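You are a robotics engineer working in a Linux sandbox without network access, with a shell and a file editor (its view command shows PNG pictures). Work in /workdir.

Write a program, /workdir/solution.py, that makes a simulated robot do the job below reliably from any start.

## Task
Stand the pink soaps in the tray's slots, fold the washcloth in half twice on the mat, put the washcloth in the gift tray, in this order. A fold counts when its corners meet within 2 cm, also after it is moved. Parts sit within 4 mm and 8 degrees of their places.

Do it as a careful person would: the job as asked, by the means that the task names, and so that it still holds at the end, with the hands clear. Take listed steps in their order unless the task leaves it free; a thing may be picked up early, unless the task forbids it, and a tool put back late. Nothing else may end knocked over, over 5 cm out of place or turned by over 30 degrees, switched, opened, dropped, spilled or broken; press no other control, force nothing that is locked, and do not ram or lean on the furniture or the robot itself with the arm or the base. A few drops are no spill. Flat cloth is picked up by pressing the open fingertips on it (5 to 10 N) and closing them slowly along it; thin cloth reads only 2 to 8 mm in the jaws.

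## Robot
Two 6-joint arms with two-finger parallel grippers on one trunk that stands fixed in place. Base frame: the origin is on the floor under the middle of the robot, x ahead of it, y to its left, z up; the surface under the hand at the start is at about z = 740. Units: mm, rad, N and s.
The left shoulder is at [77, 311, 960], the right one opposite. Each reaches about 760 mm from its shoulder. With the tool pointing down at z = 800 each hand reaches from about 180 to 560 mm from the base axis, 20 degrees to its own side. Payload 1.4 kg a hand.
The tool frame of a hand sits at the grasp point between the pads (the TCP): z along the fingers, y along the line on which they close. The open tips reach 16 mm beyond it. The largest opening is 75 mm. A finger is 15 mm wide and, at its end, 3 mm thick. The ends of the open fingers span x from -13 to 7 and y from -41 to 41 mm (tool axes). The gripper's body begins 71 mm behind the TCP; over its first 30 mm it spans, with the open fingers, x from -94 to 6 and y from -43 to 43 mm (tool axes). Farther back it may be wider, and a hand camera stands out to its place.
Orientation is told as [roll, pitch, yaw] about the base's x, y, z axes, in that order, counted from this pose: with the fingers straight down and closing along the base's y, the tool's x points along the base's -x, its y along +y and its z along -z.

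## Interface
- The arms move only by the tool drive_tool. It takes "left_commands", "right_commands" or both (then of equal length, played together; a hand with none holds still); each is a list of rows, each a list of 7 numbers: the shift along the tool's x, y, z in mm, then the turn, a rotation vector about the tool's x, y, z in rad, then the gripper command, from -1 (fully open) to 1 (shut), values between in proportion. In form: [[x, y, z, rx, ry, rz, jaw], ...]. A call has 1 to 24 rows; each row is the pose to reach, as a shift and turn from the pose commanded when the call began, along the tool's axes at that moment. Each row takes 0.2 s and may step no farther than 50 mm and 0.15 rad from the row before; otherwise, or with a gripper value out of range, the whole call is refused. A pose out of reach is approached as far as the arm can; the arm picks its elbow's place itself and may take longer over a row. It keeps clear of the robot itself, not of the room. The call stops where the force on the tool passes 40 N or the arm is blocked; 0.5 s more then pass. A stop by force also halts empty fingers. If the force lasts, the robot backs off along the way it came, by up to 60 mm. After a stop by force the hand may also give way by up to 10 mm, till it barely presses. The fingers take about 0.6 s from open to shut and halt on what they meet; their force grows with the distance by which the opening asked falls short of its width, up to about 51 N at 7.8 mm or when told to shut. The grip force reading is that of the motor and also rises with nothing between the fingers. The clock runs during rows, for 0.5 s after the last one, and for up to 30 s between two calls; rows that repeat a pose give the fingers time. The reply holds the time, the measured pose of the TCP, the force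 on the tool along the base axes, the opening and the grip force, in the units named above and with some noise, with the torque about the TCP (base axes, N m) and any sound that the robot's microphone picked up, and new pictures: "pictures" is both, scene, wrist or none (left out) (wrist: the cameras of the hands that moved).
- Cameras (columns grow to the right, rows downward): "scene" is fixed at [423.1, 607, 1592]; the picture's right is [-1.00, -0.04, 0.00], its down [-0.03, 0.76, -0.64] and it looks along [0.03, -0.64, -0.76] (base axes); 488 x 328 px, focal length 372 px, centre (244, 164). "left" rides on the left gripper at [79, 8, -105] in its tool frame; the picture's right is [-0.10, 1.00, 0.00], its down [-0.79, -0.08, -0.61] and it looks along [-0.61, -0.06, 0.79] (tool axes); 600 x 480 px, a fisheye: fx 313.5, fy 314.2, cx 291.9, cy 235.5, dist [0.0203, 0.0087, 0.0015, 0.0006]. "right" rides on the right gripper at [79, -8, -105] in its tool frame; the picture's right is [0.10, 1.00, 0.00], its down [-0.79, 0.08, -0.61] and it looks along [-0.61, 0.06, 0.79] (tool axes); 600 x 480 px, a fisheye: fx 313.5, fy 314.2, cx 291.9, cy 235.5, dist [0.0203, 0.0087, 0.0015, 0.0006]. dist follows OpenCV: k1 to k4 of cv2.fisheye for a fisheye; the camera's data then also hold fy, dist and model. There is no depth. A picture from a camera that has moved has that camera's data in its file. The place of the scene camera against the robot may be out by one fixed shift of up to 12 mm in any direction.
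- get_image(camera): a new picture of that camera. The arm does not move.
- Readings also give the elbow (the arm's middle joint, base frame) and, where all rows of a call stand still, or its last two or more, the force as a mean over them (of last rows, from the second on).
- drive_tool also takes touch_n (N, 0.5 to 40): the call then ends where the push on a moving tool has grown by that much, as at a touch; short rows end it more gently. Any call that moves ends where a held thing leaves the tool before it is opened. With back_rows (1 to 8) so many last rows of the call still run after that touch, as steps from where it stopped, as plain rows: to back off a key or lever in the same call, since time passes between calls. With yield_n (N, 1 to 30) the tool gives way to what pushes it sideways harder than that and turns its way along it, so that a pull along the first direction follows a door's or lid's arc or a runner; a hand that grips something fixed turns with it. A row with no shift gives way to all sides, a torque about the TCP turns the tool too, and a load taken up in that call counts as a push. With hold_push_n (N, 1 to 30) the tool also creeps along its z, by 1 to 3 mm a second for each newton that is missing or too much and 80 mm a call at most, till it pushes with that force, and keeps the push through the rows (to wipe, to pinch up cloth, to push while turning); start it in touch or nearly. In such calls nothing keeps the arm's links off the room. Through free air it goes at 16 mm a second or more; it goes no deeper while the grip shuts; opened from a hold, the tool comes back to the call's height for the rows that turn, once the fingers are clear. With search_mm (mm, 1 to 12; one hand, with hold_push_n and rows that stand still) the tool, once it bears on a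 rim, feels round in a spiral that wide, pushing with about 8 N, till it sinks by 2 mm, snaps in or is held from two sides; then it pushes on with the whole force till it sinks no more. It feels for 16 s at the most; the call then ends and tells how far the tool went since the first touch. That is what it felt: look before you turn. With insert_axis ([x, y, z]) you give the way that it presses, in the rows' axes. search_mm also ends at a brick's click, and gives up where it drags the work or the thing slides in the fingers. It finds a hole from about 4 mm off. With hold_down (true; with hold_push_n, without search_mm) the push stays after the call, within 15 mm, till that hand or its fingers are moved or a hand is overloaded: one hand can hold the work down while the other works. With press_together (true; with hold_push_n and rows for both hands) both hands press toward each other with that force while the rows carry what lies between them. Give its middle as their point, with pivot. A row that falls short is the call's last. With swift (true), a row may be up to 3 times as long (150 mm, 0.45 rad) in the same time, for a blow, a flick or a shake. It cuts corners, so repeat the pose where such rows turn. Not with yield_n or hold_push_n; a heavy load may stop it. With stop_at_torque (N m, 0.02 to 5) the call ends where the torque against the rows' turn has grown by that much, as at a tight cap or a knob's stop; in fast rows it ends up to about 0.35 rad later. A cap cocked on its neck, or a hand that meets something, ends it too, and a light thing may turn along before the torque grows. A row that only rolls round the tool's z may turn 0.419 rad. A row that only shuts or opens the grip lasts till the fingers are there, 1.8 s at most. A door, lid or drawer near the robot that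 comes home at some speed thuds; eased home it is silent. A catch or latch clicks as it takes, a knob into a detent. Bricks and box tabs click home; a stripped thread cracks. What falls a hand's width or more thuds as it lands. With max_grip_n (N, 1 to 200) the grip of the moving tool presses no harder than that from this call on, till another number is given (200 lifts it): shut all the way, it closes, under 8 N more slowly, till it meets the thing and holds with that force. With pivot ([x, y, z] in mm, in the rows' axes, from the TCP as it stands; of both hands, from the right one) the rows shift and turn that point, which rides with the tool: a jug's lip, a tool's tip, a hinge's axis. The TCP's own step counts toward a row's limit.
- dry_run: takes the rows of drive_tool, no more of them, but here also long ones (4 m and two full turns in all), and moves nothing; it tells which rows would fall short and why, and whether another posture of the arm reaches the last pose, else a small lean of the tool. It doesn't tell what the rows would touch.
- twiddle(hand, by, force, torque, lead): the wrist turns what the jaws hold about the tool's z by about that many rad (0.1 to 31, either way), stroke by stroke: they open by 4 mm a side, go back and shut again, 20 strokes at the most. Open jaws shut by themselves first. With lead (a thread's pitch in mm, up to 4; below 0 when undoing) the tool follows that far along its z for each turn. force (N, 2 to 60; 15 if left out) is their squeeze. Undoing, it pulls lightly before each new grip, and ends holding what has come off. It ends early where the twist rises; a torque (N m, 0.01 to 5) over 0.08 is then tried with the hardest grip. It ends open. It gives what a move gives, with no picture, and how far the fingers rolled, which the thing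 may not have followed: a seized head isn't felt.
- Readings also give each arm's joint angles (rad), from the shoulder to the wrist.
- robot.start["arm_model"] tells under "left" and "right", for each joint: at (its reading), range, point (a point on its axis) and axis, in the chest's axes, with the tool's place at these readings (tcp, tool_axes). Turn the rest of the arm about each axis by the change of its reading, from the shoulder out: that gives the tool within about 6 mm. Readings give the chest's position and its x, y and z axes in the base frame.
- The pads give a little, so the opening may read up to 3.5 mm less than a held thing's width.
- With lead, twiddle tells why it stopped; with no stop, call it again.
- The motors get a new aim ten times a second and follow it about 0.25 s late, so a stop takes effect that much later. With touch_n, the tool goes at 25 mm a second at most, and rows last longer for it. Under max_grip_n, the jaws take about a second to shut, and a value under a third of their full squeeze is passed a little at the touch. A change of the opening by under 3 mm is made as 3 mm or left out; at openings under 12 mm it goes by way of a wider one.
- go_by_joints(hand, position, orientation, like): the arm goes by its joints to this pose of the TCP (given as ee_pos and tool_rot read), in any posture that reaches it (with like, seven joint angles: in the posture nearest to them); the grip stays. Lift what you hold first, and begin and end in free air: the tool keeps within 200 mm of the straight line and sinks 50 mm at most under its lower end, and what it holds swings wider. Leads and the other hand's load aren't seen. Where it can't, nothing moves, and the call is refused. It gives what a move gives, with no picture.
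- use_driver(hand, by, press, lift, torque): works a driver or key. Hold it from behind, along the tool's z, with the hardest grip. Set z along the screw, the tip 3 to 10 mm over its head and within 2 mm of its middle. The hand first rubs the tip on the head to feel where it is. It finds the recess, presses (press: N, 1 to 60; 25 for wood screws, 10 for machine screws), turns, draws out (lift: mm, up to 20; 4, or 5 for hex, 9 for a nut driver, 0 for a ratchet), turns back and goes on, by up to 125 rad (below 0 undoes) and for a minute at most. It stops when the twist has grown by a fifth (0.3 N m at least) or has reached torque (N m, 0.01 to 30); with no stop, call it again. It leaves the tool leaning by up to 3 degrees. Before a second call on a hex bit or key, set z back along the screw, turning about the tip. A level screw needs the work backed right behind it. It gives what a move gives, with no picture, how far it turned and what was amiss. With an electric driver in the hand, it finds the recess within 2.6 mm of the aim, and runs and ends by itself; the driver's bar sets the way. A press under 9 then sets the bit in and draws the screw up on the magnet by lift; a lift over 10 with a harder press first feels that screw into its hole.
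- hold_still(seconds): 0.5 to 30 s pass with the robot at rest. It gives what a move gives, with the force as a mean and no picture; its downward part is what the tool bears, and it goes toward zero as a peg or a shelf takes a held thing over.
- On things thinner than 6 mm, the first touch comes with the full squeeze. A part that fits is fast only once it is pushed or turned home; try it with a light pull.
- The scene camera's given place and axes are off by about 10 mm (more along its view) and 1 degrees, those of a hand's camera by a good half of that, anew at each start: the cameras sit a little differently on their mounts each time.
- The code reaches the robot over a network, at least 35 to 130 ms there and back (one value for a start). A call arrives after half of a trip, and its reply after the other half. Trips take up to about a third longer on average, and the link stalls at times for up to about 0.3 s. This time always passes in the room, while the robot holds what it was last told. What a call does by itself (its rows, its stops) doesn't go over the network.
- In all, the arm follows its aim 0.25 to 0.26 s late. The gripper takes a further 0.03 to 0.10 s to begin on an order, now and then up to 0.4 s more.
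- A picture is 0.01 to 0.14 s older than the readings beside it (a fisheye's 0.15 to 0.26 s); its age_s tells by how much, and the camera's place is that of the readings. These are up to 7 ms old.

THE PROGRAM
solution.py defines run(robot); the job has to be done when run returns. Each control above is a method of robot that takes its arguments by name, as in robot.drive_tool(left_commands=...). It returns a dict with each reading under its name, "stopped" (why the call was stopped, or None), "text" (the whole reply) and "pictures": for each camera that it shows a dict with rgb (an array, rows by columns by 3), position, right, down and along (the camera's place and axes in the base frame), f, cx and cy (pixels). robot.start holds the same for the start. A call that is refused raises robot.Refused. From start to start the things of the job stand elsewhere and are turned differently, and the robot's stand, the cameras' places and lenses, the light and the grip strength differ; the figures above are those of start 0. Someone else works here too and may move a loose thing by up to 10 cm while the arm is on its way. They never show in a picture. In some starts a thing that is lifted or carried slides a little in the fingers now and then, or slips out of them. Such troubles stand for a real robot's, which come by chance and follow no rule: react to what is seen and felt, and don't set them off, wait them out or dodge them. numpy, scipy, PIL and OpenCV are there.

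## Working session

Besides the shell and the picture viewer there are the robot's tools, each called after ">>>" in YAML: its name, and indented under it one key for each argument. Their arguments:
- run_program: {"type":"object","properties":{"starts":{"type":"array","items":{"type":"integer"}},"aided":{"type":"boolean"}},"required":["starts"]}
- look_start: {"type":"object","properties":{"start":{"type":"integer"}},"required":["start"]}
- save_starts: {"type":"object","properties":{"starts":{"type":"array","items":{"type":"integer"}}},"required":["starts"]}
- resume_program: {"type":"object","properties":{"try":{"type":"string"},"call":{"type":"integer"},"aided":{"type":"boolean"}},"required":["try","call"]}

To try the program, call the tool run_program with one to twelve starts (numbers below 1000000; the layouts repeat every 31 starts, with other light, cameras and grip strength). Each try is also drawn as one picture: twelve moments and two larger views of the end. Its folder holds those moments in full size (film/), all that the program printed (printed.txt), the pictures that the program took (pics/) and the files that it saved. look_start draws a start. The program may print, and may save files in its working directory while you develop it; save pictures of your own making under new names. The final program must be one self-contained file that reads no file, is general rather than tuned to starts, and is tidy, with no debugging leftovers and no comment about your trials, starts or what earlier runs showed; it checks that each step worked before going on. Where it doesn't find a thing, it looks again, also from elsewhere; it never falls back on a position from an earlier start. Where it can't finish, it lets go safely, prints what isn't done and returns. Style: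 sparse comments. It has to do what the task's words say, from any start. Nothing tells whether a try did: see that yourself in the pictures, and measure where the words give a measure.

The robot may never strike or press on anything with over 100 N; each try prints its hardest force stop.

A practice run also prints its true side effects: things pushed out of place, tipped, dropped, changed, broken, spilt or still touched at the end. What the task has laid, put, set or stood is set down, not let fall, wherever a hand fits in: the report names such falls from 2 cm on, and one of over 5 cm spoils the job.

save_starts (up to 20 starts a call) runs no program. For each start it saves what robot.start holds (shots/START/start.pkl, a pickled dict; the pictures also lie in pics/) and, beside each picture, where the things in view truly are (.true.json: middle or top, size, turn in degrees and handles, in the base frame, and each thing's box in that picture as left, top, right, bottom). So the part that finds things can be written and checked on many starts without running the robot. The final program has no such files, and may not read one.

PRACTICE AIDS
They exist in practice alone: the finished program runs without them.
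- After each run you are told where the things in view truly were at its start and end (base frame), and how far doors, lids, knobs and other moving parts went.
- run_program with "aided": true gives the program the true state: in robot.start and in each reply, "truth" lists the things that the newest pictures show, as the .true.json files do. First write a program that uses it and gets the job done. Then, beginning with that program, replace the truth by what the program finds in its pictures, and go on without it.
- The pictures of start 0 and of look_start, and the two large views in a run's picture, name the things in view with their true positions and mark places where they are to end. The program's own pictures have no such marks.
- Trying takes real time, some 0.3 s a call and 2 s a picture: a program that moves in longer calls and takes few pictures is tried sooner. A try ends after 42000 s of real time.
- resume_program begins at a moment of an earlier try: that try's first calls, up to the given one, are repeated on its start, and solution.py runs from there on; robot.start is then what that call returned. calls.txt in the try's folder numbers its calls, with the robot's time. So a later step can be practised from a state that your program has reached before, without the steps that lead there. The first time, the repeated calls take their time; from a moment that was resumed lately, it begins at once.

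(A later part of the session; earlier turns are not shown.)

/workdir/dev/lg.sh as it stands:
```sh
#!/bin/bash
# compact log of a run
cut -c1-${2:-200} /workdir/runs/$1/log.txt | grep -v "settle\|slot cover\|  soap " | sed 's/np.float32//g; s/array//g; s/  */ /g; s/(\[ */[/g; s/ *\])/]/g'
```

```bash
cd /workdir && dev/lg.sh 057_start3 220 | sed -n '1,/SOAPS DONE/p' | cut -c1-160 | grep -n "" | sed -n '8,200p' | cut -d: -f2- | head -120; ls runs/057_start7 | head -60; cat runs/057_start7/printed.txt | head
```

```text
[70 126s] pattern [-1.49 -0.76 1.97 0. 0. 0. ] 0.95 2066
[70 126s] in hand [-1.61 0.52 1.96 -0.06 -0.02 -0.1 ] 100
[71 128s] PLACE [ 556.96 -178.22 776.04 -58.5 ] True
[73 132s] pattern [ 0.28 0.05 -4.46 -0. -1.34 0. ] 0.99 1543
[73 132s] slot (0, 0) [ 0.37 2.09 -0.38 0.25 0.51 -0.21] 265 314
[78 141s] entering [-0.66 0.56 12.7 0.25 0.2 -0.24] [ 3.5 1.8 -0.1]
[79 143s] seated [-1.92 0.48 0.11 0.27 0.01 -0.1 ] [-7.5 -4. 3.5]
[82 146s] pattern [ 0.52 -0.26 -0.88 0.01 2.61 0. ] 0.98 528
[82 146s] PICK slot 1 2.40 left [520.34 166.03 766.15 5.65] 24.00 15.00
[85 154s] hover [-0.11 1.37 -0.05 0.03 0.01 -0.75] 140 214 1.00
[88 160s] gripped 23.70 [ 1. 0.3 1.08 0. 0.02 -0.11]
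[89 160s] pattern [-0.2 -0.09 0.28 0. 0. 0. ] 0.84 3422
[89 160s] in hand [-0.19 0.02 0.43 -0.03 -0.02 0.16] 109
[90 162s] PLACE [ 354.58 -126.63 769. -90. ] False
[92 166s] pattern [ 0.33 -1.35 0.54 -0. -0.31 0. ] 0.94 2612
[94 168s] stood [-4.46 -2.53 -0.07 -0.42 0.93 0.1 ]
[96 172s] PICK slot 1 0.16 right [ 352.05 -122.17 769. 90.09] 24.00 0.00
[99 182s] hover [ 0.26 -1.22 -0.47 0.06 -0.04 0.75] 195 214 0.97
[102 188s] gripped 23.70 [ 1.22 0.75 2.22 -0.15 0.35 0.11]
[103 188s] pattern [ 0.34 0.21 -0.23 0. 0. 0. ] 0.91 1711
[103 188s] in hand [-0.58 0.87 0.45 0.07 -0.09 -0.11] 135
[104 189s] PLACE [ 514.33 -204.35 775.63 -58.5 ] True
[107 196s] pattern [ 0.17 -0.56 0.02 -0. -0.23 -0. ] 0.96 2681
[107 196s] slot (0, 0) [ 0.62 1.03 -1.13 0.29 0.45 0.11] 219 221
[109 199s] entering [-0.38 0.02 12.65 -0.15 -0.36 -0.04] [ 0.2 -0.8 0.3]
[110 200s] seated [ 0.41 -0.26 0.69 -0.31 -0.36 -0.12] [ 1.8 -0.3 6. ]
[113 204s] pattern [ 2.35 -0.01 0.61 -0. -2.98 0.02] 0.94 1089
[113 204s] PICK slot 2 1.07 left [676.53 188.79 766.78 -11.09] 24.00 50.00
[116 212s] hover [ 1.87 2.02 0.15 0.01 0. -0.26] 127 214 1.00
[119 218s] gripped 23.70 [-0.93 -0.25 0.22 -0.11 -0.18 -0.11]
[120 218s] pattern [-4.03 0.3 -0.42 0. 0. 0. ] 0.99 1711
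[120 218s] in hand [-2.91 0.08 0.99 0.03 0.02 0.17] 112
[121 220s] PLACE [ 471.7 -230.47 775.21 -58.5 ] True
[123 223s] pattern [-0.36 -1.67 0.55 -0. -0.9 0. ] 0.99 1407
[123 223s] slot (0, 0) [ 0.45 0.25 0.88 0.16 0.38 -0.21] 186 232
[128 232s] entering [-0.45 0.05 21.47 -0.21 0.01 0.03] [0.5 0.8 4.2]
[131 235s] pattern [-0.3 0.34 0.06 -0. -0.36 0. ] 0.99 1407
[131 235s] slot (0, 0) [ 1.87 1.22 -1.05 0.15 0.14 -0.28] 189 231
[134 240s] entering [ 1.55 -0.93 24.03 0.45 -0.43 -0.23] [-0.7 1. 4.2]
[137 243s] pattern [ 0.46 0.26 0.25 0. 0.08 -0. ] 0.99 1407
[137 243s] slot (2.5, 0) [ 3.36 0.86 -5. 0.31 -0.18 0.06] 194 240
[142 252s] entering [ 1.13 0.13 27.21 -0.03 -0.4 -0.07] [-3.8 7. 5.8]
[145 255s] pattern [-0.1 -0.33 0.06 -0. -0.01 0. ] 0.99 1407
[145 255s] slot (-2.5, 0) [ 4.58 1.19 -6.37 0.29 -0.5 0.09] 203 240
[147 259s] entering [ 4.04 0.88 18.05 0.08 -1.17 -0.21] [0. 0.4 1.3]
[148 260s] seated [ 5.1 0.29 4.05 0.14 -1.32 0.01] [-1. 1.6 4.4]
[151 264s] pattern [ 8.31 1.1 7.57 -0. -2.15 -0. ] 0.98 392
[151 264s] SITS HIGH
[153 265s] hover [-1.68 -0.97 -1.21 0.01 0.03 0.07] 155 191 0.85
[157 272s] gripped 23.70 [ 2.67 0.74 1.37 -0.52 0.07 -0.47]
[158 272s] pattern [ 1.46 -0.77 -1.62 0. 0. 0. ] 0.98 1578
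[158 272s] in hand [ 0.91 0.45 -2.12 -0.01 0.13 0.73] 81
[161 276s] pattern [ -6.61 -0.7 -14.76 0.01 10.28 -0. ] 0.79 1395
[161 276s] slot (0, 2) [ 2.28 0.9 -1.97 0.29 0.03 -0.07] 198 242
[166 285s] entering [ 0.3 -0.47 13.11 -0.17 0.02 0.08] [-0.3 0.7 1.5]
[167 287s] seated [-1.55 -1.13 3.53 -0.2 0.33 0.23] [-2.8 5.1 7.9]
[170 290s] pattern [-1.99 0.88 4.43 -0.04 12.38 -0.01] 0.77 380
[170 290s] PICK slot 3 2.62 left [600.76 157.12 767.08 51.47] 24.00 50.00
[172 296s] hover [ 1.44 1.32 -0.4 0.01 0. -4.12] 126 214 1.00
[175 302s] gripped 23.70 [ 1.92 -1.73 0.14 0.23 0.16 -0.21]
[176 302s] pattern [-0.34 0.73 0.74 0. 0. 0. ] 0.96 1711
[176 302s] in hand [-0.73 -1.42 0.14 -0.25 -0.17 -0.04] 93
[177 304s] PLACE [ 429.07 -256.59 774.8 -58.5 ] True
[179 308s] pattern [-0.98 -1.22 -3.43 0. -1.82 0. ] 0.98 1398
[179 308s] slot (0, 0) [ 0.48 -0.35 -2.32 0.28 -0.05 0.22] 120 171
[183 315s] entering [-0.68 -0.11 13.19 -0.1 0.17 0.16] [0.2 0. 1. ]
[184 317s] seated [-1.05 -0.02 4.24 -0.15 0.1 0.39] [-2.5 3.3 7.2]
[187 320s] pattern [ 4.14 -1.41 3.73 0. -0.23 0. ] 0.98 383
[197 342s] tray [ 543.44 -298.9 742.6 122.39] 245 480 [0, 1, 2, 3]
[198 347s] SOAPS DONE
calls.txt
d035_outline.jpg
d037_outline.jpg
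d039_outline.jpg
d041_outline.jpg
d049_outline.jpg
d053_outline.jpg
film
film.png
k001_tour_left.pkl
k002_tour_right.pkl
k003_tray.pkl
k004_stock.pkl
k005_hover.pkl
k006_closed.pkl
k007_over.pkl
k008_over.pkl
k009_released.pkl
k010_hover.pkl
k011_closed.pkl
k012_over.pkl
k013_over.pkl
k014_over.pkl
k015_released.pkl
k016_tray.pkl
k017_stock.pkl
k018_hover.pkl
k019_closed.pkl
k020_over.pkl
k021_released.pkl
k022_hover.pkl
k023_closed.pkl
k024_over.pkl
k025_released.pkl
k026_hover.pkl
k027_closed.pkl
k028_over.pkl
k029_hover.pkl
k030_closed.pkl
k031_over.pkl
k032_released.pkl
k033_tray.pkl
k034_cloth.pkl
k036_cloth.pkl
k038_cloth.pkl
k040_cloth.pkl
k042_corner.pkl
k043_corner.pkl
k044_corner.pkl
k045_corner.pkl
k046_corner.pkl
k047_corner.pkl
k048_cloth.pkl
k050_corner.pkl
k051_tray.pkl
k052_cloth.pkl
k054_corner.pkl
log.txt
pics
printed.txt
Traceback (most recent call last):
  File "solution.py", line 2363, in run
    cloth.run()
    ~~~~~~~~~^^
  File "solution.py", line 1972, in run
    if self.advance():
```

```bash
cd /workdir && sed -n 1,494p src/b_vision.py
```

```text
# ---------------------------------------------------------------- pictures

def sample(image, pixels):
    pixels = np.asarray(pixels, np.float32)
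    shape = pixels.shape[:-1]
    out = cv2.remap(image, pixels.reshape(-1, shape[-1], 2), None, cv2.INTER_LINEAR,
                    borderMode=cv2.BORDER_CONSTANT, borderValue=0)
    return out.reshape(shape + image.shape[2:])


def disc(radius):
    return cv2.getStructuringElement(cv2.MORPH_ELLIPSE, (2 * int(radius) + 1,) * 2)


def ramp(x, low, high):
    return np.clip((x - low) / (high - low), 0, 1).astype(np.float32)


def given_pose(picture):
    axes = np.array([picture["right"], picture["down"], picture["along"]], float).T
    return np.array(picture["position"], float), rot(rotvec(axes))


class Grid:
    """A level raster over the table, indexed by x and then y."""

    def __init__(self, centre, half, step):
        self.step = step
        self.origin = np.asarray(centre[:2], float) - half
        self.shape = tuple(np.round(2 * np.broadcast_to(half, 2) / step).astype(int) + 1)
        self.xy = self.origin + step * np.moveaxis(np.indices(self.shape), 0, -1)

    def points(self, z):
        return np.dstack([self.xy, np.broadcast_to(float(z), self.shape)])

    def place(self, index):
        return self.origin + self.step * np.asarray(index, float)

    def read(self, image, points):
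        index = (np.asarray(points)[..., :2] - self.origin) / self.step
        return sample(image.astype(np.float32), np.atleast_2d(index[..., ::-1])).reshape(index.shape[:-1])

    def box(self, pose, half):
        local = to_local(pose, self.points(pose[0][2]))
        return (np.abs(local[..., :2]) <= half[:2]).all(-1)


class Heap:
    """Something shapeless that covers the marked cells of a grid up to a height."""

    def __init__(self, grid, mask, top):
        self.grid, self.mask, self.top = grid, mask, top
        self.distance = ndimage.distance_transform_edt(~mask) * grid.step if mask.any() else np.full(grid.shape, 1e3)

    def gap(self, points):
        index = np.clip(np.round((points[..., :2] - self.grid.origin) / self.grid.step).astype(int), 0, np.array(self.grid.shape) - 1)
        beside, above = self.distance[index[..., 0], index[..., 1]], points[..., 2] - self.top
        return np.where(beside > 0, np.hypot(beside, np.maximum(above, 0)), above)


class View:
    """A picture with its camera's pose. red and blue are log colour ratios against green, zero on the table."""

    def __init__(self, picture, pose, white=None, hidden=None):
        self.pose = pose
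        self.focal = np.array([picture["f"], picture.get("fy", picture["f"])], float)
        self.centre = np.array([picture["cx"], picture["cy"]], float)
        self.dist = picture.get("dist")
        rgb = picture["rgb"].astype(np.float32)
        smooth = np.log(cv2.GaussianBlur(rgb, (0, 0), 0.8) + 2)
        chroma = smooth[..., [0, 2]] - smooth[..., 1:2]
        self.rgb = cv2.GaussianBlur(rgb, (0, 0), 0.5)
        self.grey = self.rgb.mean(2)
        self.level = np.percentile(self.grey, 85)
        self.white = self.table_colour(chroma) if white is None else white
        self.red, self.blue = np.moveaxis((chroma - self.white).astype(np.float32), 2, 0)
        self.open = np.float32(ndimage.binary_fill_holes(self.grey > 0.06 * self.level) & (True if hidden is None else ~hidden))
        self.lit = ramp(self.grey, 0.1 * self.level, 0.2 * self.level)

    def unmasked(self):
        view = copy.copy(self)
        view.open = np.ones_like(self.open)
        return view

    def table_colour(self, chroma):
        pixels = self.project(Grid((500, -50), np.array([250, 450]), 8).points(TABLE_Z))
        grey, colour = sample(self.grey, pixels).ravel(), sample(chroma, pixels).reshape(-1, 2)
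        plain = (grey > 5) & (colour[:, 1] > -0.35) & (colour[:, 0] - colour[:, 1] < 0.45)
        return np.median(colour[plain & (grey >= np.percentile(grey[plain], 60))], axis=0)

    def bend(self, angle):
        k, s = self.dist, angle * angle
        return 1 + s * (k[0] + s * (k[1] + s * (k[2] + s * k[3])))

    def project(self, points):
        X = to_local(self.pose, points)
        if self.dist is None:
            return X[..., :2] / np.maximum(X[..., 2:], 1e-3) * self.focal + self.centre
        radius = norm(X[..., :2]) + 1e-9
        angle = np.arctan2(radius, X[..., 2])
        return X[..., :2] * (angle * self.bend(angle) / radius)[..., None] * self.focal + self.centre

    def rays(self, pixels):
        m = (np.asarray(pixels, float) - self.centre) / self.focal
        radius = norm(m) + 1e-9
        angle = np.arctan(radius)
        if self.dist is not None:
            for _ in range(8):
                angle = radius / self.bend(angle)
        local = np.concatenate([m * (np.sin(angle) / radius)[..., None], np.cos(angle)[..., None]], -1)
        return local @ self.pose[1].T

    def on_plane(self, pixels, z):
        rays = self.rays(pixels)
        return self.pose[0] + rays * ((z - self.pose[0][2]) / np.minimum(rays[..., 2], -1e-3))[..., None]

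    def look_up(self, image, points):
        return sample(image, self.project(points))

    def sees(self, points):
        return self.look_up(self.open, points) > 0.9

    def wood(self):
        hue = -self.blue / np.maximum(self.red, 0.02)
        return ramp(self.red, 0.1, 0.16) * ramp(hue, 0.8, 1.1) * ramp(-hue, -2.7, -2.3) * self.lit

    def yellow(self):
        """Wood in the cloth's shadow looks yellow too, but is redder than the most of what does."""
        rough = ramp(-self.blue, 0.22, 0.34) * ramp(-self.blue - 2.4 * self.red, -0.04, 0.04) * self.lit
        tint = self.red + 0.13 * self.blue
        return rough * ramp(np.median(np.r_[tint[rough > 0.9], 0.06]) - tint, -0.095, -0.055)

    def green(self):
        return ramp(-self.red, 0.14, 0.22) * self.lit

    def pink(self):
        return ramp(self.red + 0.8 * self.blue, 0.05, 0.13) * ramp(self.red, 0.08, 0.14) * self.lit

    def pinkness(self):
        return np.maximum(self.red + 0.8 * self.blue, 0) * self.lit

    def plain(self):
        return ramp(-np.abs(self.red + 0.02), -0.13, -0.08) * ramp(-np.abs(self.blue), -0.18, -0.12) * self.lit


# ---------------------------------------------------------------- fitting outlines

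def outline(corners, step, inset=2.0):
    """Points along a closed outline, and its direction at each."""
    points, directions = [], []
    for a, b in zip(corners, np.roll(corners, -1, axis=0)):
        length = norm(b - a)
        along = np.linspace(inset, length - inset, max(int(length / step), 2))
        points.append(a + along[:, None] * (b - a) / length)
        directions.append(np.tile((b - a) / length, (len(along), 1)))
    return np.vstack(points), np.vstack(directions)


def level_outline(centre, half, step):
    """Points round a level rectangle, with the direction along it and the one out of it."""
    corners = np.array([[1, -1, 0], [1, 1, 0], [-1, 1, 0], [-1, -1, 0]]) * [half[0], half[1], 0] + centre
    points, along = outline(corners.astype(float), step, 2.5)
    return points, along, np.cross(along, UP)


def mat_model(eye):
    points, along, out = level_outline([0, 0, 0], [MAT_HALF] * 2, 6)
    points[((eye - points) * out).sum(1) > 0, 2] -= 1.5
    return [(points, along, out, is_mat_edge)]


def tray_model(eye, filled=()):
    points, along, out = level_outline([0, 0, TRAY_HEIGHT], TRAY_HALF, 5)
    points[((eye - points) * out).sum(1) > 0, 2] = 0
    slots = [(*level_outline([SLOT_X, y, TRAY_HEIGHT], SLOT_HALF, 3), is_slot_edge) for i, y in enumerate(SLOT_YS) if i not in filled]
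    return [(points, along, out, is_tray_edge)] + slots


def soap_model(eye):
    """The rounded edges between a face that is turned to the eye and one that is not."""
    edges = []
    for axis, a, b in itertools.product(range(3), (-1, 1), (-1, 1)):
        first, second, direction = np.roll(np.eye(3), -axis - 1, axis=0)
        middle = (a * first + b * second) * (SOAP_HALF - SOAP_ROUNDING)
        if (a * first @ (eye - middle) > 0) != (b * second @ (eye - middle) > 0):
            out = unit(np.cross(direction, eye - middle))
            out *= np.sign(out @ (a * first + b * second))
            span = np.arange(3 - SOAP_HALF[axis], SOAP_HALF[axis] - 2.9, 0.75 if axis == 1 else 1.2)[:, None]
            test = is_soap_end if axis == 1 and middle[2] > 0 else is_soap_edge
            edges.append((middle + SOAP_ROUNDING * out + span * direction, 0 * span + direction, 0 * span + out, test))
    return edges


def is_mat_edge(inside, outside):
    ratio = np.log((outside.grey + 1e-3) / (inside.grey + 1e-3))
    return ((ratio > 0.2) & (ratio < 1.2) & (inside.grey > 0.12) & (np.abs(inside.red + 0.06) < 0.07) & (inside.red < outside.red - 0.015)
            & (np.abs(inside.blue - 0.02) < 0.11) & (np.abs(outside.red) < 0.07) & (np.abs(outside.blue) < 0.12))


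def is_wood(side):
    return (side.red > 0.12) & (side.blue < -0.9 * side.red) & (side.blue > -2.6 * side.red)


def is_tray_edge(inside, outside):
    return is_wood(inside) & (outside.red < 0.09) & (outside.blue > -0.17) & (outside.grey > 0.25)


def is_slot_edge(inside, outside):
    return is_wood(outside) & (inside.red > 0.08) & (inside.blue < -0.6 * inside.red) & (outside.grey > 1.12 * inside.grey)


def is_soap_end(inside, outside):
    """An edge that can't be the border of a pale stripe."""
    soapy = (inside.red > -0.03) & (inside.blue > -0.22) & (inside.grey > 0.15)
    apart = (outside.grey < 0.8 * inside.grey) | (outside.blue < -0.28)
    return soapy & apart & (outside.red + 0.8 * outside.blue < 0.08) & (outside.soap < 0.5)


def is_soap_edge(inside, outside):
    pink_inside, pink_outside = (side.red + 0.8 * side.blue for side in (inside, outside))
    pink = (pink_inside > 0.07) & (inside.grey > 0.15) & (pink_outside < np.maximum(0.06, 0.4 * pink_inside))
    return (pink & (outside.soap < 0.5)) | ((inside.soap > 0.3) & is_soap_end(inside, outside))


class Shades:
    def __init__(self, values):
        self.grey, self.red, self.blue, self.soap = np.moveaxis(values, -1, 0)


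def soap_mask(view, distance):
    """The soaps with their pale stripes filled in, as seen from that far."""
    radius = np.clip(5.5 * view.focal[0] / distance, 2, 16)
    return cv2.morphologyEx(view.pink(), cv2.MORPH_CLOSE, disc(radius))


def trace_edges(view, layers, points, along, out, test, reach):
    """For each model point: the outward normal in the picture, the edge's offset along it, whether one was found."""
    pixels = view.project(points)
    tangent = unit(view.project(points + 0.5 * along) - pixels)
    normal = tangent[:, ::-1] * [1, -1]
    normal *= np.sign(((view.project(points + 0.5 * out) - pixels) * normal).sum(1))[:, None]
    line = pixels[:, None] + np.arange(-reach - 4, reach + 5)[None, :, None] * normal[:, None]
    profile = [sum(sample(layer, line + s * tangent[:, None]) for s in (-1.2, 0, 1.2)) / 3 for layer in layers]
    colour, shades, clear = profile
    slope = norm(colour[:, 4:-2] - colour[:, 2:-4])
    before, here, after = slope[:, :-2], slope[:, 1:-1], slope[:, 2:]
    good = (here >= before) & (here > after) & (here > 0.3 * norm(colour[:, 7:-1] - colour[:, 1:-7]))
    good &= test(Shades(shades[:, 1:-7]), Shades(shades[:, 7:-1])) & (np.minimum(clear[:, 1:-7], clear[:, 7:-1]) > 0.99)
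    offsets = np.arange(-reach, reach + 1)
    merit = good * here * np.exp(-(offsets / reach) ** 2)
    best = (np.arange(len(points)), merit.argmax(1))
    a, b, c = before[best], here[best], after[best]
    offset = offsets[best[1]] + np.clip(0.5 * (a - c) / np.minimum(a - 2 * b + c, -1e-9), -0.5, 0.5)
    return normal, offset, merit[best] > 0, clear[:, reach + 4] > 0.99


class Fit:
    """A model laid onto the edges in some views. The guess is trusted within sigmas along the given axes."""

    def __init__(self, views, model, guess, sigmas, reaches, axes=np.eye(3)):
        self.pose = guess
        turn = np.kron(np.eye(2), axes)
        prior = turn @ np.diag(np.asarray(sigmas, float) ** -2) @ turn.T
        layers = []
        for view in views:
            soap = soap_mask(view, norm(view.pose[0] - guess[0])) if model is soap_model else 0 * view.grey
            layers.append((view.rgb, np.dstack([view.grey / view.level, view.red, view.blue, soap]).astype(np.float32), view.open))
        for reach in reaches:
            rows, offsets = self.measure(views, layers, model, reach)
            drift = np.r_[self.pose[0] - guess[0], rotvec(self.pose[1] @ guess[1].T)]
            step = np.zeros(6)
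            for scale in (reach, reach / 2, reach / 4, reach / 6, reach / 8):
                weights = 1 / (1 + ((offsets - rows @ step) / max(scale, 0.5)) ** 2) / max(reach / 3, 1) ** 2
                self.information = rows.T @ (rows * weights[:, None])
                step = np.linalg.solve(self.information + prior, rows.T @ (weights * offsets) - prior @ drift)
            self.pose = self.pose[0] + step[:3], rot(step[3:]) @ self.pose[1]
        self.support = int((np.abs(offsets - rows @ step) < 1.0).sum())
        self.spread = np.sqrt(np.diag(np.linalg.inv(self.information + prior)))

    def measure(self, views, layers, model, reach):
        rows, offsets, self.in_sight = [], [], 0
        self.marks = []  #dev
        for view, layer in zip(views, layers):
            for points, along, out, test in model(to_local(self.pose, view.pose[0])):
                points, along, out = to_world(self.pose, points), along @ self.pose[1].T, out @ self.pose[1].T
                normal, offset, found, in_sight = trace_edges(view, layer, points, along, out, test, reach)
                pixels = view.project(points)
                slope = np.stack([((view.project(points + 0.1 * e) - pixels) * normal).sum(1) for e in np.eye(3)], 1) / 0.1
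                rows.append(np.hstack([slope, np.cross(points - self.pose[0], slope)])[found])
                offsets.append(offset[found])
                self.in_sight += int(in_sight.sum())
                self.marks.append((view, pixels, pixels + offset[:, None] * normal, found))  #dev
        return np.vstack(rows), np.concatenate(offsets)


# ---------------------------------------------------------------- finding things

WORK_AREA = ((470, -130), np.array([400, 640]))


def match_shape(grid, images, template, radius, turns):
    """The best score at each cell, and the turn that gives it. template(x, y) gives one weight map per image."""
    span = np.arange(-int(radius / grid.step), int(radius / grid.step) + 1) * grid.step
    X, Y = np.meshgrid(span, span, indexing="ij")
    best, best_turn = np.full(grid.shape, -np.inf), np.zeros(grid.shape)
    for turn in turns:
        c, s = np.cos(turn), np.sin(turn)
        weights = template(c * X + s * Y, c * Y - s * X)
        score = sum(cv2.filter2D(image.astype(np.float32), -1, weight.astype(np.float32), borderType=cv2.BORDER_CONSTANT)
                    for image, weight in zip(images, weights))
        best_turn[score > best] = turn
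        best = np.maximum(best, score)
    return best, best_turn


def share(region):
    return region / max(region.sum(), 1)


def box_distance(x, y, half):
    return np.maximum(np.abs(x) - half[0], np.abs(y) - half[1])


def peaks(grid, score, turn, z, count, apart):
    score = score.copy()
    for _ in range(count):
        index = np.unravel_index(score.argmax(), score.shape)
        yield score[index], (at_height(grid.place(index), z), rot_z(turn[index]))
        score[norm(grid.xy - grid.place(index)) < apart] = -np.inf


def find_mat(view):
    """The mat's fit in one view, its x axis leading away from the robot; None if it doesn't show."""
    grid = Grid(*WORK_AREA, 6)
    points = grid.points(MAT_Z)
    plain = view.look_up(view.plain() * view.open, points)
    shade = np.log(np.maximum(view.look_up(view.grey, points), 1) / view.level)
    teal = plain * ramp(-view.look_up(cv2.blur(view.red, (5, 5)), points), 0.015, 0.04) * ramp(shade, -1.6, -1.3)
    bright = plain * ramp(shade, -0.65, -0.3)

    def template(x, y):
        d = box_distance(x, y, [MAT_HALF] * 2)
        inner, outer = share((d < 0) & (d > -20)), share((d > 0) & (d < 20))
        return inner - outer, outer - inner, 2 * share(d < 0)

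    score, turn = match_shape(grid, [teal, bright, view.look_up(view.yellow(), points)], template, 275, np.arange(0, np.pi / 2, 0.05))
    fits = []
    for _, (centre, R) in peaks(grid, score, turn, MAT_Z, 3, 50):
        guess = centre, rot_z(heading(centre) + wrap(heading(R[:, 0]) - heading(centre), np.pi / 2))
        scale = view.focal[0] / norm(view.pose[0] - centre)
        reaches = [max(int(r * scale), 3) for r in (40, 28, 18, 10, 6, 3, 3)]
        fits.append(Fit([view], mat_model, guess, [30, 30, 25, 0.07, 0.07, 0.1], reaches))
    fit = max(fits, key=lambda f: f.support)
    return fit if fit.support >= 70 else None


def find_tray(views, before=None, filled=()):
    """The tray's fit in some views; None if it doesn't show. Filled slots hide which way round it is, so it keeps that."""
    grid = Grid(*WORK_AREA, 5)
    woods, darks, seen = [], [], []
    for view in views:
        wood, top = view.wood(), grid.points(TABLE_Z + TRAY_HEIGHT)
        covered = view.look_up(np.maximum(1 - view.lit * view.open, view.pink()), top)
        seen.append(view.look_up(np.ones_like(wood), top) * (1 - covered))
        woods.append(np.minimum(view.look_up(wood, top), view.look_up(np.maximum(wood, 1 - view.lit), grid.points(TABLE_Z + 3))))
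        shade = np.log(view.look_up(view.grey, top) + 2)
        darks.append(ramp(cv2.morphologyEx(shade, cv2.MORPH_BLACKHAT, disc(4)), 0.1, 0.4) * view.look_up(np.maximum(wood, 1 - view.lit), top))
    total = np.maximum(sum(seen), 1)
    wood = sum(s * (2 * w - 1) for s, w in zip(seen, woods)) / total
    dark = sum(s * d for s, d in zip(seen, darks)) / total

    def template(x, y):
        d = box_distance(x, y, TRAY_HALF)
        slots = np.any([box_distance(x - SLOT_X, y - slot, SLOT_HALF) < 0 for slot in SLOT_YS], axis=0)
        return share(d < 0) - 0.7 * share((d > 0) & (d < 25)), share(slots) - share((d < 0) & (x > 55) & ~slots)

    score, turn = match_shape(grid, [wood, dark], template, 200, np.arange(0, 2 * np.pi, 0.07))
    guesses = [compose(pose, (np.zeros(3), rot_z(flip))) for _, pose in peaks(grid, score, turn, TABLE_Z, 2, 80) for flip in (0, np.pi)]
    guesses = [guess for guess in guesses if not filled or guess[1][:, 0] @ before[1][:, 0] >= 0]
    model = functools.partial(tray_model, filled=filled)
    fit = max((Fit(views, model, guess, [15, 15, 3, 0.015, 0.015, 0.1], (8, 5, 4, 3, 3)) for guess in guesses), key=lambda f: f.support)
    return fit if fit.support >= max(100, 0.3 * fit.in_sight) else None


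def hull(views, masks, points, least=1.5):
    """For each point, the share of the views that see it in which it lies on the mask."""
    seen = sum(view.look_up(view.open, points) for view in views)
    return sum(view.look_up(mask * view.open, points) for view, mask in zip(views, masks)) / np.maximum(seen, least)


def without_holes(mask):
    filled = np.zeros(mask.shape, np.float32)
    for contour in cv2.findContours(cv2.morphologyEx(np.uint8(mask > 0.5), cv2.MORPH_CLOSE, disc(12)), cv2.RETR_EXTERNAL, cv2.CHAIN_APPROX_SIMPLE)[0]:
        cv2.fillConvexPoly(filled, cv2.convexHull(contour), 1)
    return filled


def find_heap(views, masks, top):
    grid = Grid(*WORK_AREA, 5)
    mask = (hull(views, masks, grid.points(TABLE_Z + 18), 1) > 0.6).astype(np.uint8)
    return Heap(grid, cv2.morphologyEx(mask, cv2.MORPH_OPEN, disc(2)) > 0, top)


def soap_cover(views, soap):
    """The share of a soap's body that shows as soap in the views."""
    points = to_world(soap, np.array(list(itertools.product((-0.8, -0.3, 0.3, 0.8), repeat=3))) * SOAP_HALF)[None]
    return hull(views, [soap_mask(view, norm(view.pose[0] - soap[0])) for view in views], points, 0.5).mean()


def fit_resting_soap(views, guess, slack, reaches):
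    """The fit of a soap that stands or lies level; None unless the views bear it out."""
    fit = Fit(views, soap_model, guess, [slack, slack, 0.4, 0.002, 0.002, slack / 40], reaches)
    snap_fit('soap', fit, 70)  #dev
    fit.cover = soap_cover(views, fit.pose)
    return fit if fit.support >= max(25, 0.2 * fit.in_sight) and fit.cover > 0.7 else None


class Pattern:
    """The stripes on a soap as one view shows them, by which it is followed in later ones."""

    def __init__(self, view, soap):
        faces = []
        for axis, sign in itertools.product(range(3), (-1, 1)):
            spans = [[sign * half] if i == axis else np.arange(-2 - half, half + 2.1) for i, half in enumerate(SOAP_HALF)]
            faces += [[*point, *sign * np.eye(3)[axis]] for point in itertools.product(*spans)]
        self.points, self.normals = np.hsplit(np.array(faces), 2)
        self.shades = view.look_up(view.pinkness(), to_world(soap, self.points))
        self.known = self.facing(view, soap) & view.sees(to_world(soap, self.points))

    def facing(self, view, soap):
        return (unit(to_local(soap, view.pose[0]) - self.points) * self.normals).sum(1) > 0.3

    def follow(self, view, guess, axes, turns=True, above=-np.inf):
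        """The soap's pose, sought by shifts along some axes and turns about the second of them."""
        use = self.known & self.facing(view, guess) & (self.points[:, 2] > above)
        image, shades = view.pinkness(), unit(self.shades[use] - self.shades[use].mean())

        def poses(moves):
            return guess[0] + moves[..., :3] @ axes.T, axes @ rot_y(moves[..., 3] * turns / 50) @ axes.T @ guess[1]

        def misses(moves):
            seen = view.look_up(image, carried(poses(moves), self.points[use]))
            return np.c_[unit(seen - seen.mean(1, keepdims=True)) - shades, 0.01 * moves]

        moves = np.array(list(itertools.product(np.arange(-15, 16, 1.5), [0], np.arange(-15, 19, 1.5), [0])))
        move = moves[norm(misses(moves)).argmin()]
        for _ in range(20):
            miss = misses(move + 0.25 * np.vstack([np.zeros(4), np.eye(4), -np.eye(4)]))
            move = move - np.clip(np.linalg.lstsq(2 * (miss[1:5] - miss[5:]).T, miss[0], rcond=None)[0], -1, 1)
        note('  pattern', diff(poses(move), guess), 1 - miss[0] @ miss[0] / 2, use.sum())  #dev
        return poses(move)


def find_soaps(views):
    """The poses of the soaps that stand or lie on the bench."""
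    grid = Grid(*WORK_AREA, 3)
    masks = [soap_mask(view, 1.15 * (view.pose[0][2] - TABLE_Z)) for view in views]
    low, middle, high = (hull(views, masks, grid.points(z)) ** 2 for z in (748, 760, 786))
    guesses = []
    for tilt, half, images in ((0, SOAP_HALF[:2], (low + middle + high) / 3), (np.pi / 2, SOAP_HALF[::2], (low + middle - high) / 2)):
        def template(x, y):
            d = box_distance(x, y, half)
            return [share(d < 0) - 0.7 * share((d > 0) & (d < 9))]

        score, turn = match_shape(grid, [images], template, 50, np.arange(0, np.pi, 0.1))
        for value, (centre, R) in peaks(grid, score, turn, TABLE_Z + (12.5 if tilt else 27.5), 8, 26):
            if value > 0.25:
                guesses.append((centre, R @ rot_x(tilt)))
    fits = filter(None, (fit_resting_soap(views, guess, 6, (8, 6, 4, 3, 3)) for guess in guesses))
    soaps = []
    for fit in sorted(fits, key=lambda f: -f.support):
        inside = Box(fit.pose, 0.6 * SOAP_HALF).corners()
        if all(Box(soap, SOAP_HALF).gap(np.vstack([inside, fit.pose[0]])).min() > 0 for soap in soaps):
            soaps.append(fit.pose)
            note('  soap', fit.pose[0], np.degrees(heading(fit.pose[1][:, 0])), abs(fit.pose[1][2, 1]) < 0.7, fit.support, fit.in_sight, fit.cover)  #dev
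    return soaps


def fingertips(greys):
    """The pixels of the two open fingertips and the mask of the gripper, from pictures at various poses."""
    grey = np.percentile(greys, 80, axis=0).astype(np.float32)
    local = cv2.GaussianBlur(cv2.dilate(grey, disc(45)), (0, 0), 10)
    dark = cv2.morphologyEx((grey < 0.5 * np.minimum(local, np.percentile(grey, 70))).astype(np.uint8), cv2.MORPH_OPEN, disc(1))
    labels, _ = ndimage.label(dark)
    height, width = grey.shape
    gripper = labels == np.bincount(labels[-60:, width // 3:2 * width // 3].ravel())[1:].argmax() + 1
    tips = []
    for first, last in ((width // 5, width // 2), (width // 2, 4 * width // 5)):
        top = np.nonzero(gripper[:, first:last].any(1))[0][0]
        rows, columns = np.nonzero(gripper[top:top + 4, first:last])
        tips.append([first + columns.mean(), top + rows.mean()])
    return np.array(tips), gripper
```

```bash
cd /workdir && ls runs/057_start7/pics | head -8; ls runs/057_start7/pics | wc -l; sed -n 70,116p runs/057_start7/calls.txt | cut -c1-150; cat src/c_robot.py | sed -n 1,330p
```

```text
000_left.json
000_left.png
000_right.json
000_right.png
000_scene.json
000_scene.png
001_scene.json
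001_scene.png
298
70 119.6 s drive_tool
71 123.8 s drive_tool
72 123.9 s get_image
73 125.8 s drive_tool
74 127.5 s drive_tool
75 128.9 s drive_tool
76 130.3 s drive_tool
77 132.6 s drive_tool
78 132.6 s get_image
79 134.5 s drive_tool
80 136.3 s drive_tool
81 137.7 s drive_tool
82 139.0 s drive_tool
83 140.9 s drive_tool
84 142.4 s drive_tool
85 142.5 s get_image
86 143.6 s drive_tool
87 143.6 s get_image
88 145.5 s drive_tool
89 146.8 s drive_tool
90 149.4 s drive_tool
91 149.4 s get_image
92 151.3 s drive_tool
93 153.4 s drive_tool
94 153.4 s get_image
95 155.2 s drive_tool
96 157.0 s drive_tool
97 158.8 s drive_tool
98 160.5 s drive_tool
99 161.9 s drive_tool
100 163.3 s drive_tool
101 164.8 s drive_tool
102 167.1 s drive_tool
103 167.2 s get_image
104 168.9 s drive_tool
105 170.3 s drive_tool
106 171.6 s drive_tool
107 173.2 s drive_tool
108 175.5 s drive_tool
109 175.5 s get_image
110 177.5 s drive_tool
111 178.9 s drive_tool
112 180.2 s drive_tool
113 181.6 s drive_tool
114 183.3 s drive_tool
115 183.3 s get_image
116 187.0 s drive_tool
# ---------------------------------------------------------------- the arms

JOINT_LAG = np.array([3.7, 12.0, 5.5, 4.0, 4.5, 5.5]) * 1e-3
JOINT_STIFFNESS = np.array([80, 80, 80, 15, 10, 10]) * 1e3
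OPEN_TIPS = np.array([[5.7, -39.0, 13.5], [5.7, 39.0, 13.5]])
FINGERTIP = np.array([0.0, 0.0, FINGER_REACH])
# An arm's errors: shift and turn of its base, joint offsets, shift and turn of its camera, play of its first joint.
ERROR_SIGMAS = np.r_[12, 6, 4, [0.012] * 3, 0.01, 0.02, 0.02, 0.05, 0.015, 0.04, [6] * 3, [0.009] * 3, 0.003]
# A finger's section at its tip and at its root: z, its ends in x, its thickness.
FINGER_SECTIONS = np.array([[FINGER_REACH, -8, 7, 3], [-68, -70, 7, 16]])
HAND_BALLS = np.array([[x, y, -82, 16] for x in (-82, -44, -6) for y in (-38, 0, 38)]
                      + [[-44, 0, -118, 36], [-44, 0, -160, 36]]
                      + [[x, 0, -122, 10] for x in (15, 35, 55)] + [[88, 0, -118, 22]], float)
MOUNTING_PLATE = Box((np.array([45.0, 0.0, 860.0]), np.eye(3)), [136, 400, 40])
LINE_OF_SIGHT = unit([-0.33, 0.0, 0.94])


def pose_of(vector):
    return vector[:3], rot(vector[3:6])


def finger_points(opening, bulk=1.0):
    """Points along the edges of the two fingers."""
    z, back, front, thick = np.linspace(*FINGER_SECTIONS, 8).T * [[1], [1], [1], [bulk]]
    return np.array([np.c_[np.concatenate([back, front] * 2), sign * (opening / 2 + np.r_[0 * z, 0 * z, thick, thick]), np.tile(z, 4)]
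                     for sign in (-1, 1)])


class Arm:
    """One arm. Joint angles are as the motors read them, poses are where the hand truly is.

    The joints are soft, so the command (aim) leads the wanted angles (goal) by what friction holds
    back (way), by a learnt correction (trim) and by what it takes to press on something (push).
    """

    def __init__(self, name, start):
        self.name, self.side = name, SIDE[name]
        self.errors = np.zeros(len(ERROR_SIGMAS))
        self.way = np.zeros(6)
        self.white = self.hidden = self.tips = None
        self.load = np.zeros((0, 3))
        self.mounts = []
        self.read(start)
        self.restart()
        self.jaw = self.width

    def read(self, reply):
        q = np.delete(reply[self.name + "_joint angles"], 2)
        roll, pitch, yaw = reply[self.name + "_tool_rot"]
        (p, R), points, axes = chain(self.side, q)
        miss = np.r_[reply[self.name + "_ee_pos"] - p, rotvec(rot_z(yaw) @ rot_y(pitch) @ rot_x(roll) @ TOOL_DOWN @ R.T)]
        weight = np.repeat([1 / 0.1, 1 / 0.0015], 3)
        J = np.vstack([np.cross(axes, p - points).T, axes.T]) * weight[:, None]
        self.q = q + np.linalg.solve(J.T @ J + np.eye(6) / 0.0008 ** 2, J.T @ (miss * weight))
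        self.width = reply[self.name + "_width"]
        self.force = np.array(reply.get(self.name + "_mean force", reply[self.name + "_force"]), float)

    def restart(self):
        """After a stop the robot's command is where the hand has got to."""
        self.goal, self.aim = self.q, chain(self.side, self.q)[0]
        self.trim, self.push, self.checks = np.zeros(6), np.zeros(3), 0

    def check_aim(self):
        """In free air the readings tell where the command must be."""
        told = chain(self.side, self.q + JOINT_LAG * self.way)[0]
        self.checks = self.checks + 1 if norm(told[0] - self.aim[0]) < 20 else 0
        self.aim = blend(self.aim, told, max(1 / (self.checks + 1), 0.15))

    def base_error(self):
        shift, turn = pose_of(self.errors)
        return arm_base(self.side) + shift - turn @ arm_base(self.side), turn

    def offsets(self, way):
        return self.errors[6:12] + np.r_[self.errors[18] * way, np.zeros(5)]

    def pose_at(self, q, way=0.0):
        return compose(self.base_error(), chain(self.side, q + self.offsets(way))[0])

    @property
    def pose(self):
        return self.pose_at(self.q, self.way[0])

    @property
    def target(self):
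        return self.pose_at(self.goal, self.way[0])

    @property
    def tip(self):
        return to_world(self.pose, FINGERTIP)

    def joints(self, pose, way=0.0):
        return solve_joints(self.side, compose(inverse(self.base_error()), pose)) - self.offsets(way)

    def margin(self, pose):
        return joint_margin(self.joints(pose))

    def body(self, q, opening=None, load=None):
        """Balls that cover the arm, the hand, its camera and its load: centres and radii."""
        tool, joints, axes = chain(self.side, q + self.offsets(0))
        ends = np.moveaxis(joints, -2, 0)
        links = [a + t * (b - a) for a, b, n in zip(ends[1:], ends[2:], (3, 6, 2)) for t in np.linspace(0, 1, n + 1)[1:]]
        links.append(ends[4] + 52 * self.side * axes[..., 4, :])
        fingers = finger_points(self.width if opening is None else opening).reshape(-1, 3)
        hand = np.vstack([HAND_BALLS[:, :3], fingers, self.load if load is None else load])
        centres = np.concatenate([np.stack(links, -2), carried(tool, hand)], -2)
        radii = np.r_[[45] * 3, [38] * 9, HAND_BALLS[:, 3], np.zeros(len(hand) - len(HAND_BALLS))]
        return to_world(self.base_error(), centres), radii

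    def mount(self):
        shifts, turns = zip(*self.mounts)
        return np.mean(shifts, axis=0), rot(np.mean([rotvec(R @ turns[0].T) for R in turns], axis=0)) @ turns[0]

    def eye(self):
        """The camera's pose in the tool's frame."""
        return compose(self.mount(), pose_of(self.errors[12:18]))

    def camera_pose(self, given, q, way):
        on_tool = compose(inverse(chain(self.side, q)[0]), given)
        return compose(self.pose_at(q, way), compose(on_tool, pose_of(self.errors[12:18])))

    def error_twists(self, camera, q, way, about):
        """How a point that rides with the camera moves with each of the arm's errors."""
        _, points, axes = chain(self.side, q + self.offsets(way))
        joints = [twist(a, p, about) for a, p in zip(axes, points)]
        base = frame_twists((arm_base(self.side), np.eye(3)), about)
        return np.array(base + joints + frame_twists(camera, about) + [way * joints[0]]).T

    def lead_to(self, q, jaw, push):
        """The command that leads on to these joint angles: a pose and an opening."""
        self.way = np.clip(self.way + (q - self.goal) / 0.0015, -1, 1)
        self.goal, self.jaw, self.push = q, jaw, push
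        tool, points, axes = chain(self.side, q)
        torque = np.cross(axes, to_world(tool, FINGERTIP) - points) @ push
        self.aim = chain(self.side, q + JOINT_LAG * self.way + self.trim + torque / JOINT_STIFFNESS)[0]
        return self.aim, jaw


def in_sight(rays, R):
    """Whether the camera of a hand that is turned by R shows what lies along these rays, past the open fingers."""
    across, aside, _ = np.moveaxis(unit(rays) @ R, -1, 0)
    return (across < 0.03) & (np.abs(aside) < 0.62) & (across > np.where(np.abs(aside) > 0.42, -0.6, -0.47))


def drive_row(origin, pose, opening):
    p, R = compose(inverse(origin), pose)
    return [*p, *rotvec(R), float(np.clip(1 - 2 * opening / FULL_OPENING, -1, 1))]


def rows_needed(a, b):
    return int(max(norm(b[0] - a[0]) / 48, norm(rotvec(b[1] @ a[1].T)) / 0.125)) + 1


def pace(paths, step):
    """Resample joint paths of equal length into rows of at most step mm that ease in and out."""
    effort = 1e-6
    for arm, path in paths.items():
        p, R = chain(arm.side, path)[0]
        turn = np.maximum(np.linalg.norm(np.diff(R, axis=0), axis=(1, 2)) / np.sqrt(2), np.abs(np.diff(path, axis=0)).max(1))
        effort = np.maximum(effort, np.maximum(norm(np.diff(p, axis=0)) / step, turn / min(0.11, 0.006 * step)))
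    done = np.r_[0, np.cumsum(effort)]
    speeds = np.ones(int(np.ceil(done[-1] + (1.0 if done[-1] > 0.5 else 0))))
    speeds[[0, -1]] = 0.5
    marks = np.cumsum(speeds) / speeds.sum() * done[-1]
    return {arm: np.array([np.interp(marks, done, joint) for joint in path.T]).T for arm, path in paths.items()}


class Rig:
    """The robot's two arms and three cameras, and what they have to keep clear of."""

    def __init__(self, robot):
        self.robot = robot
        self.left, self.right = self.arms = [Arm(name, robot.start) for name in SIDE]
        self.mat, self.looks = None, 0
        self.scene_pose = given_pose(self.picture("scene"))
        self.scene_white = None
        for arm in self.arms:
            arm.mounts.append(compose(inverse(chain(arm.side, arm.q)[0]), given_pose(self.picture(arm.name))))

    def other(self, arm):
        return self.left if arm is self.right else self.right

    def room(self, body, things=(), floor=MAT_Z):
        """How far a body keeps from the walls, the robot's plate, a level floor and some things."""
        centres, radii = body
        gaps = [centres[..., 2] - floor] + [thing.gap(centres) for thing in (MOUNTING_PLATE, *things)]
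        if self.mat is not None:
            local = to_local(self.mat, centres)
            gaps += [local[..., 1] - BENCH_RIGHT, BENCH_BACK - local[..., 0]]
        return (np.min(gaps, axis=0) - radii).min(-1)

    def gap(self, joints):
        """The room between the two arms at these joint angles; an arm that isn't named stays where it is."""
        (a, first), (b, second) = (arm.body(joints.get(arm, arm.q)) for arm in self.arms)
        some = (first > 0) | (np.arange(len(first)) % 8 == 3), (second > 0) | (np.arange(len(second)) % 8 == 3)
        apart = norm(a[..., some[0], None, :] - b[..., None, some[1], :])
        return (apart - np.maximum(first[some[0], None], 8) - np.maximum(second[some[1]], 8)).min((-1, -2))

    def call(self, control, **arguments):
        reply = getattr(self.robot, control)(**arguments)
        _T['n'] += 1; _T['t'] = reply.get('time_s', _T['t']); _T['truth'] = reply.get('truth') or _T.get('truth')  #dev
        if reply['stopped'] or 'reach' in reply['text'] or 'sound' in reply['text'] or 'heard' in reply['text']: note('  !', [l for l in reply['text'].split('\n') if not l.startswith(('left_', 'right_', 'chest', 'time', 'left joints', 'right joints'))])  #dev
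        if "left_ee_pos" in reply:
            for arm in self.arms:
                arm.read(reply)
        return reply

    def play(self, paths, jaws=None, pushes=None, **options):
        """Play rows of joint angles. Openings and pushes are given for each row, or reached evenly. False if stopped."""
        count = len(next(iter(paths.values())))
        stops = {}
        for arm, path in paths.items():
            jaw, push = (jaws or {}).get(arm, arm.jaw), np.asarray((pushes or {}).get(arm, arm.push), float)
            stops[arm] = [(arm.aim, arm.jaw), *map(arm.lead_to, path, jaw if np.ndim(jaw) else np.linspace(arm.jaw, jaw, count + 1)[1:],
                                                   push if push.ndim > 1 else np.linspace(arm.push, push, count + 1)[1:])]
        splits = np.max([[rows_needed(a[0], b[0]) for a, b in zip(own, own[1:])] for own in stops.values()], axis=0)
        stops = {arm: own[:1] + [(blend(a[0], b[0], (k + 1) / n), b[1]) for a, b, n in zip(own, own[1:], splits) for k in range(n)]
                 for arm, own in stops.items()}
        for part in np.array_split(np.arange(splits.sum()), np.ceil(splits.sum() / 24)):
            commands = {arm.name + "_commands": [drive_row(own[part[0]][0], *own[i + 1]) for i in part] for arm, own in stops.items()}
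            if self.call("drive_tool", **commands, **options)["stopped"]:
                for arm in paths:
                    arm.restart()
                return False
        return True

    def stay(self, arms, rows, jaws=None, pushes=None, **options):
        return self.play({arm: [arm.goal] * rows for arm in arms}, jaws, pushes, **options)

    def path_through(self, arm, poses):
        """Joint angles along straight lines from the hand's target through some poses."""
        stops = [arm.target] + list(poses)
        dense = [blend(a, b, t) for a, b in zip(stops, stops[1:]) for t in np.linspace(0, 1, 9)[1:]]
        path, way = [arm.goal], arm.way[0]
        for pose in dense:
            way = np.clip(way + (arm.joints(pose, way)[0] - path[-1][0]) / 0.006, -1, 1)
            path.append(arm.joints(pose, way))
        if joint_margin(np.array(path)).min() < -0.12 or norm(arm.pose_at(path[-1])[0] - stops[-1][0]) > 20:
            raise Surprise("a place is out of the %s arm's reach" % arm.name)

    def follow(self, routes, step=25.0, jaws=None, pushes=None, **options):
        """Move the hands in straight lines through lists of poses of equal length."""
        return self.play(pace({arm: self.path_through(arm, poses) for arm, poses in routes.items()}, step), jaws, pushes, **options)

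    def settle(self, goals, tolerance=1.5, tries=3):
        """Come down onto poses, again and again from the same side, till the readings agree with them sideways."""
        for attempt in range(tries):
            paths = {}
            for arm, pose in goals.items():
                if attempt == 0 or self.miss(arm, pose) > tolerance:
                    q = arm.joints(pose, 1.0)
                    lift = arm.joints(shifted(pose, 14 * UP), 1.0) - q
                    back = np.where(lift > 0, 1, -1) * np.maximum(np.abs(lift), 0.014) * [0, 1, 1, 1, 1, 1] - [0.008, 0, 0, 0, 0, 0]
                    if attempt:
                        arm.trim = np.clip(arm.trim + (q - arm.q) * (1.0 if attempt == 1 else 0.6), -0.04, 0.04)
                    start = pace({arm: np.array([arm.goal, q + back])}, 25.0)[arm]
                    paths[arm] = list(start) + [q + back * t for t in (1.0, 0.6, 0.25, 0.0)]
            if not paths:
                break
            count = max(map(len, paths.values()))
            self.play({arm: path[:1] * (count - len(path)) + path for arm, path in paths.items()})
            note('   settle', *[(np.r_[arm.pose[0] - pose[0], np.degrees(rotvec(arm.pose[1] @ pose[1].T))]) for arm, pose in goals.items()])  #dev

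    def miss(self, arm, pose):
        return max(norm((arm.pose[0] - pose[0])[:2]), 60 * norm(rotvec(arm.pose[1] @ pose[1].T)))

    def swing(self, goals, jaws=None, floor=800.0):
        """Travel by the joints, bending the way till it clears the walls, the other arm and all that is lower than floor."""
        t = np.linspace(0, 1, 25)[:, None]
        paths = {arm: arm.goal + t * (q - arm.goal) for arm, q in goals.items()}
        bends = np.random.default_rng(0).normal(size=(400, 6)) * np.linspace(0, 0.55, 400)[:, None]
        for arm, straight in paths.items():
            best = -np.inf
            for bend in bends:
                path = straight + np.sin(np.pi * t) * bend
                if joint_margin(path).min() >= min(0.0, joint_margin(straight).min()):
                    rooms = np.array([self.room(arm.body(path), floor=floor), self.gap({**paths, arm: path})])
                    wanted = np.minimum(np.minimum(rooms[:, :1] + 120 * t.T, rooms[:, -1:] + 120 * (1 - t.T)), 35)
                    if (rooms - wanted).min() > best:
                        best, chosen = (rooms - wanted).min(), path
                    if best > -3:
                        break
            if best < -3: note('  swing shortfall', arm.name, best)  #dev
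            if best < -25:
                raise Trouble("the %s arm has no free way" % arm.name)
            paths[arm] = chosen
            arm.trim = np.zeros(6)
        if not self.play(pace(paths, 36.0), jaws, {arm: np.zeros(3) for arm in goals}):
            return False
        for arm in goals:
            arm.check_aim()
        return True

    def rest_joints(self, arm):
        yaw = 0.45 if arm is self.left else -0.1
        return solve_joints(arm.side, (arm_base(arm.side) + rot_z(yaw) @ [215, 0, 50], hand_turn(yaw, 0.15)))

    def park(self, *arms):
        goals = {arm: self.rest_joints(arm) for arm in arms if np.abs(arm.q - self.rest_joints(arm)).max() > 0.1}
        if goals:
            self.swing(goals)

    def draw_back(self):
        """Open and lift the hands that are down on the bench."""
        for arm in self.arms:
            if arm.tip[2] < MAT_Z + 45:
                self.stay([arm], 3, {arm: max(arm.width, 30)}, {arm: np.zeros(3)})
                self.play(pace({arm: np.array([arm.q, arm.joints(shifted(arm.pose, 70 * UP))])}, 18))

    def picture(self, camera):
        return self.call("get_image", camera=camera)["pictures"][camera]

    def view(self, arm):
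        picture = self.picture(arm.name)
        pose = arm.camera_pose(given_pose(picture), arm.q, arm.way[0])
        view = View(picture, pose, arm.white, self.hidden_by_fingers(arm, picture))
        view.source = (picture, pose, arm.white, self.hidden_by_fingers(arm, picture))  #dev
        return view

    def look(self, arm, target, distance, count, radius=0.0):
        """Views from above of all within a radius of a point, at about that distance and from places well apart."""
        random = np.random.default_rng(self.looks)
        self.looks += 1
        yaw, lean, roll, reach, x, y = random.uniform([-np.pi, -0.4, -0.4, 0.8, -0.6, -0.6], [np.pi, 1.2, 0.4, 1.25, 0.6, 0.6], (6000, 6)).T
        R = hand_turn(yaw, lean) @ rot_x(roll)
        eye = target + radius * np.c_[x, y, 0 * x] - R @ LINE_OF_SIGHT * distance * reach[:, None]
        q = arm.joints((eye - R @ arm.eye()[0], R))
        fine = joint_margin(q) > 0.1
        fine[fine] = (self.room(arm.body(q[fine], FULL_OPENING), floor=800) > 30) & (self.gap({arm: q[fine]}) > 40)
        ring = np.arange(12) * np.pi / 6
```

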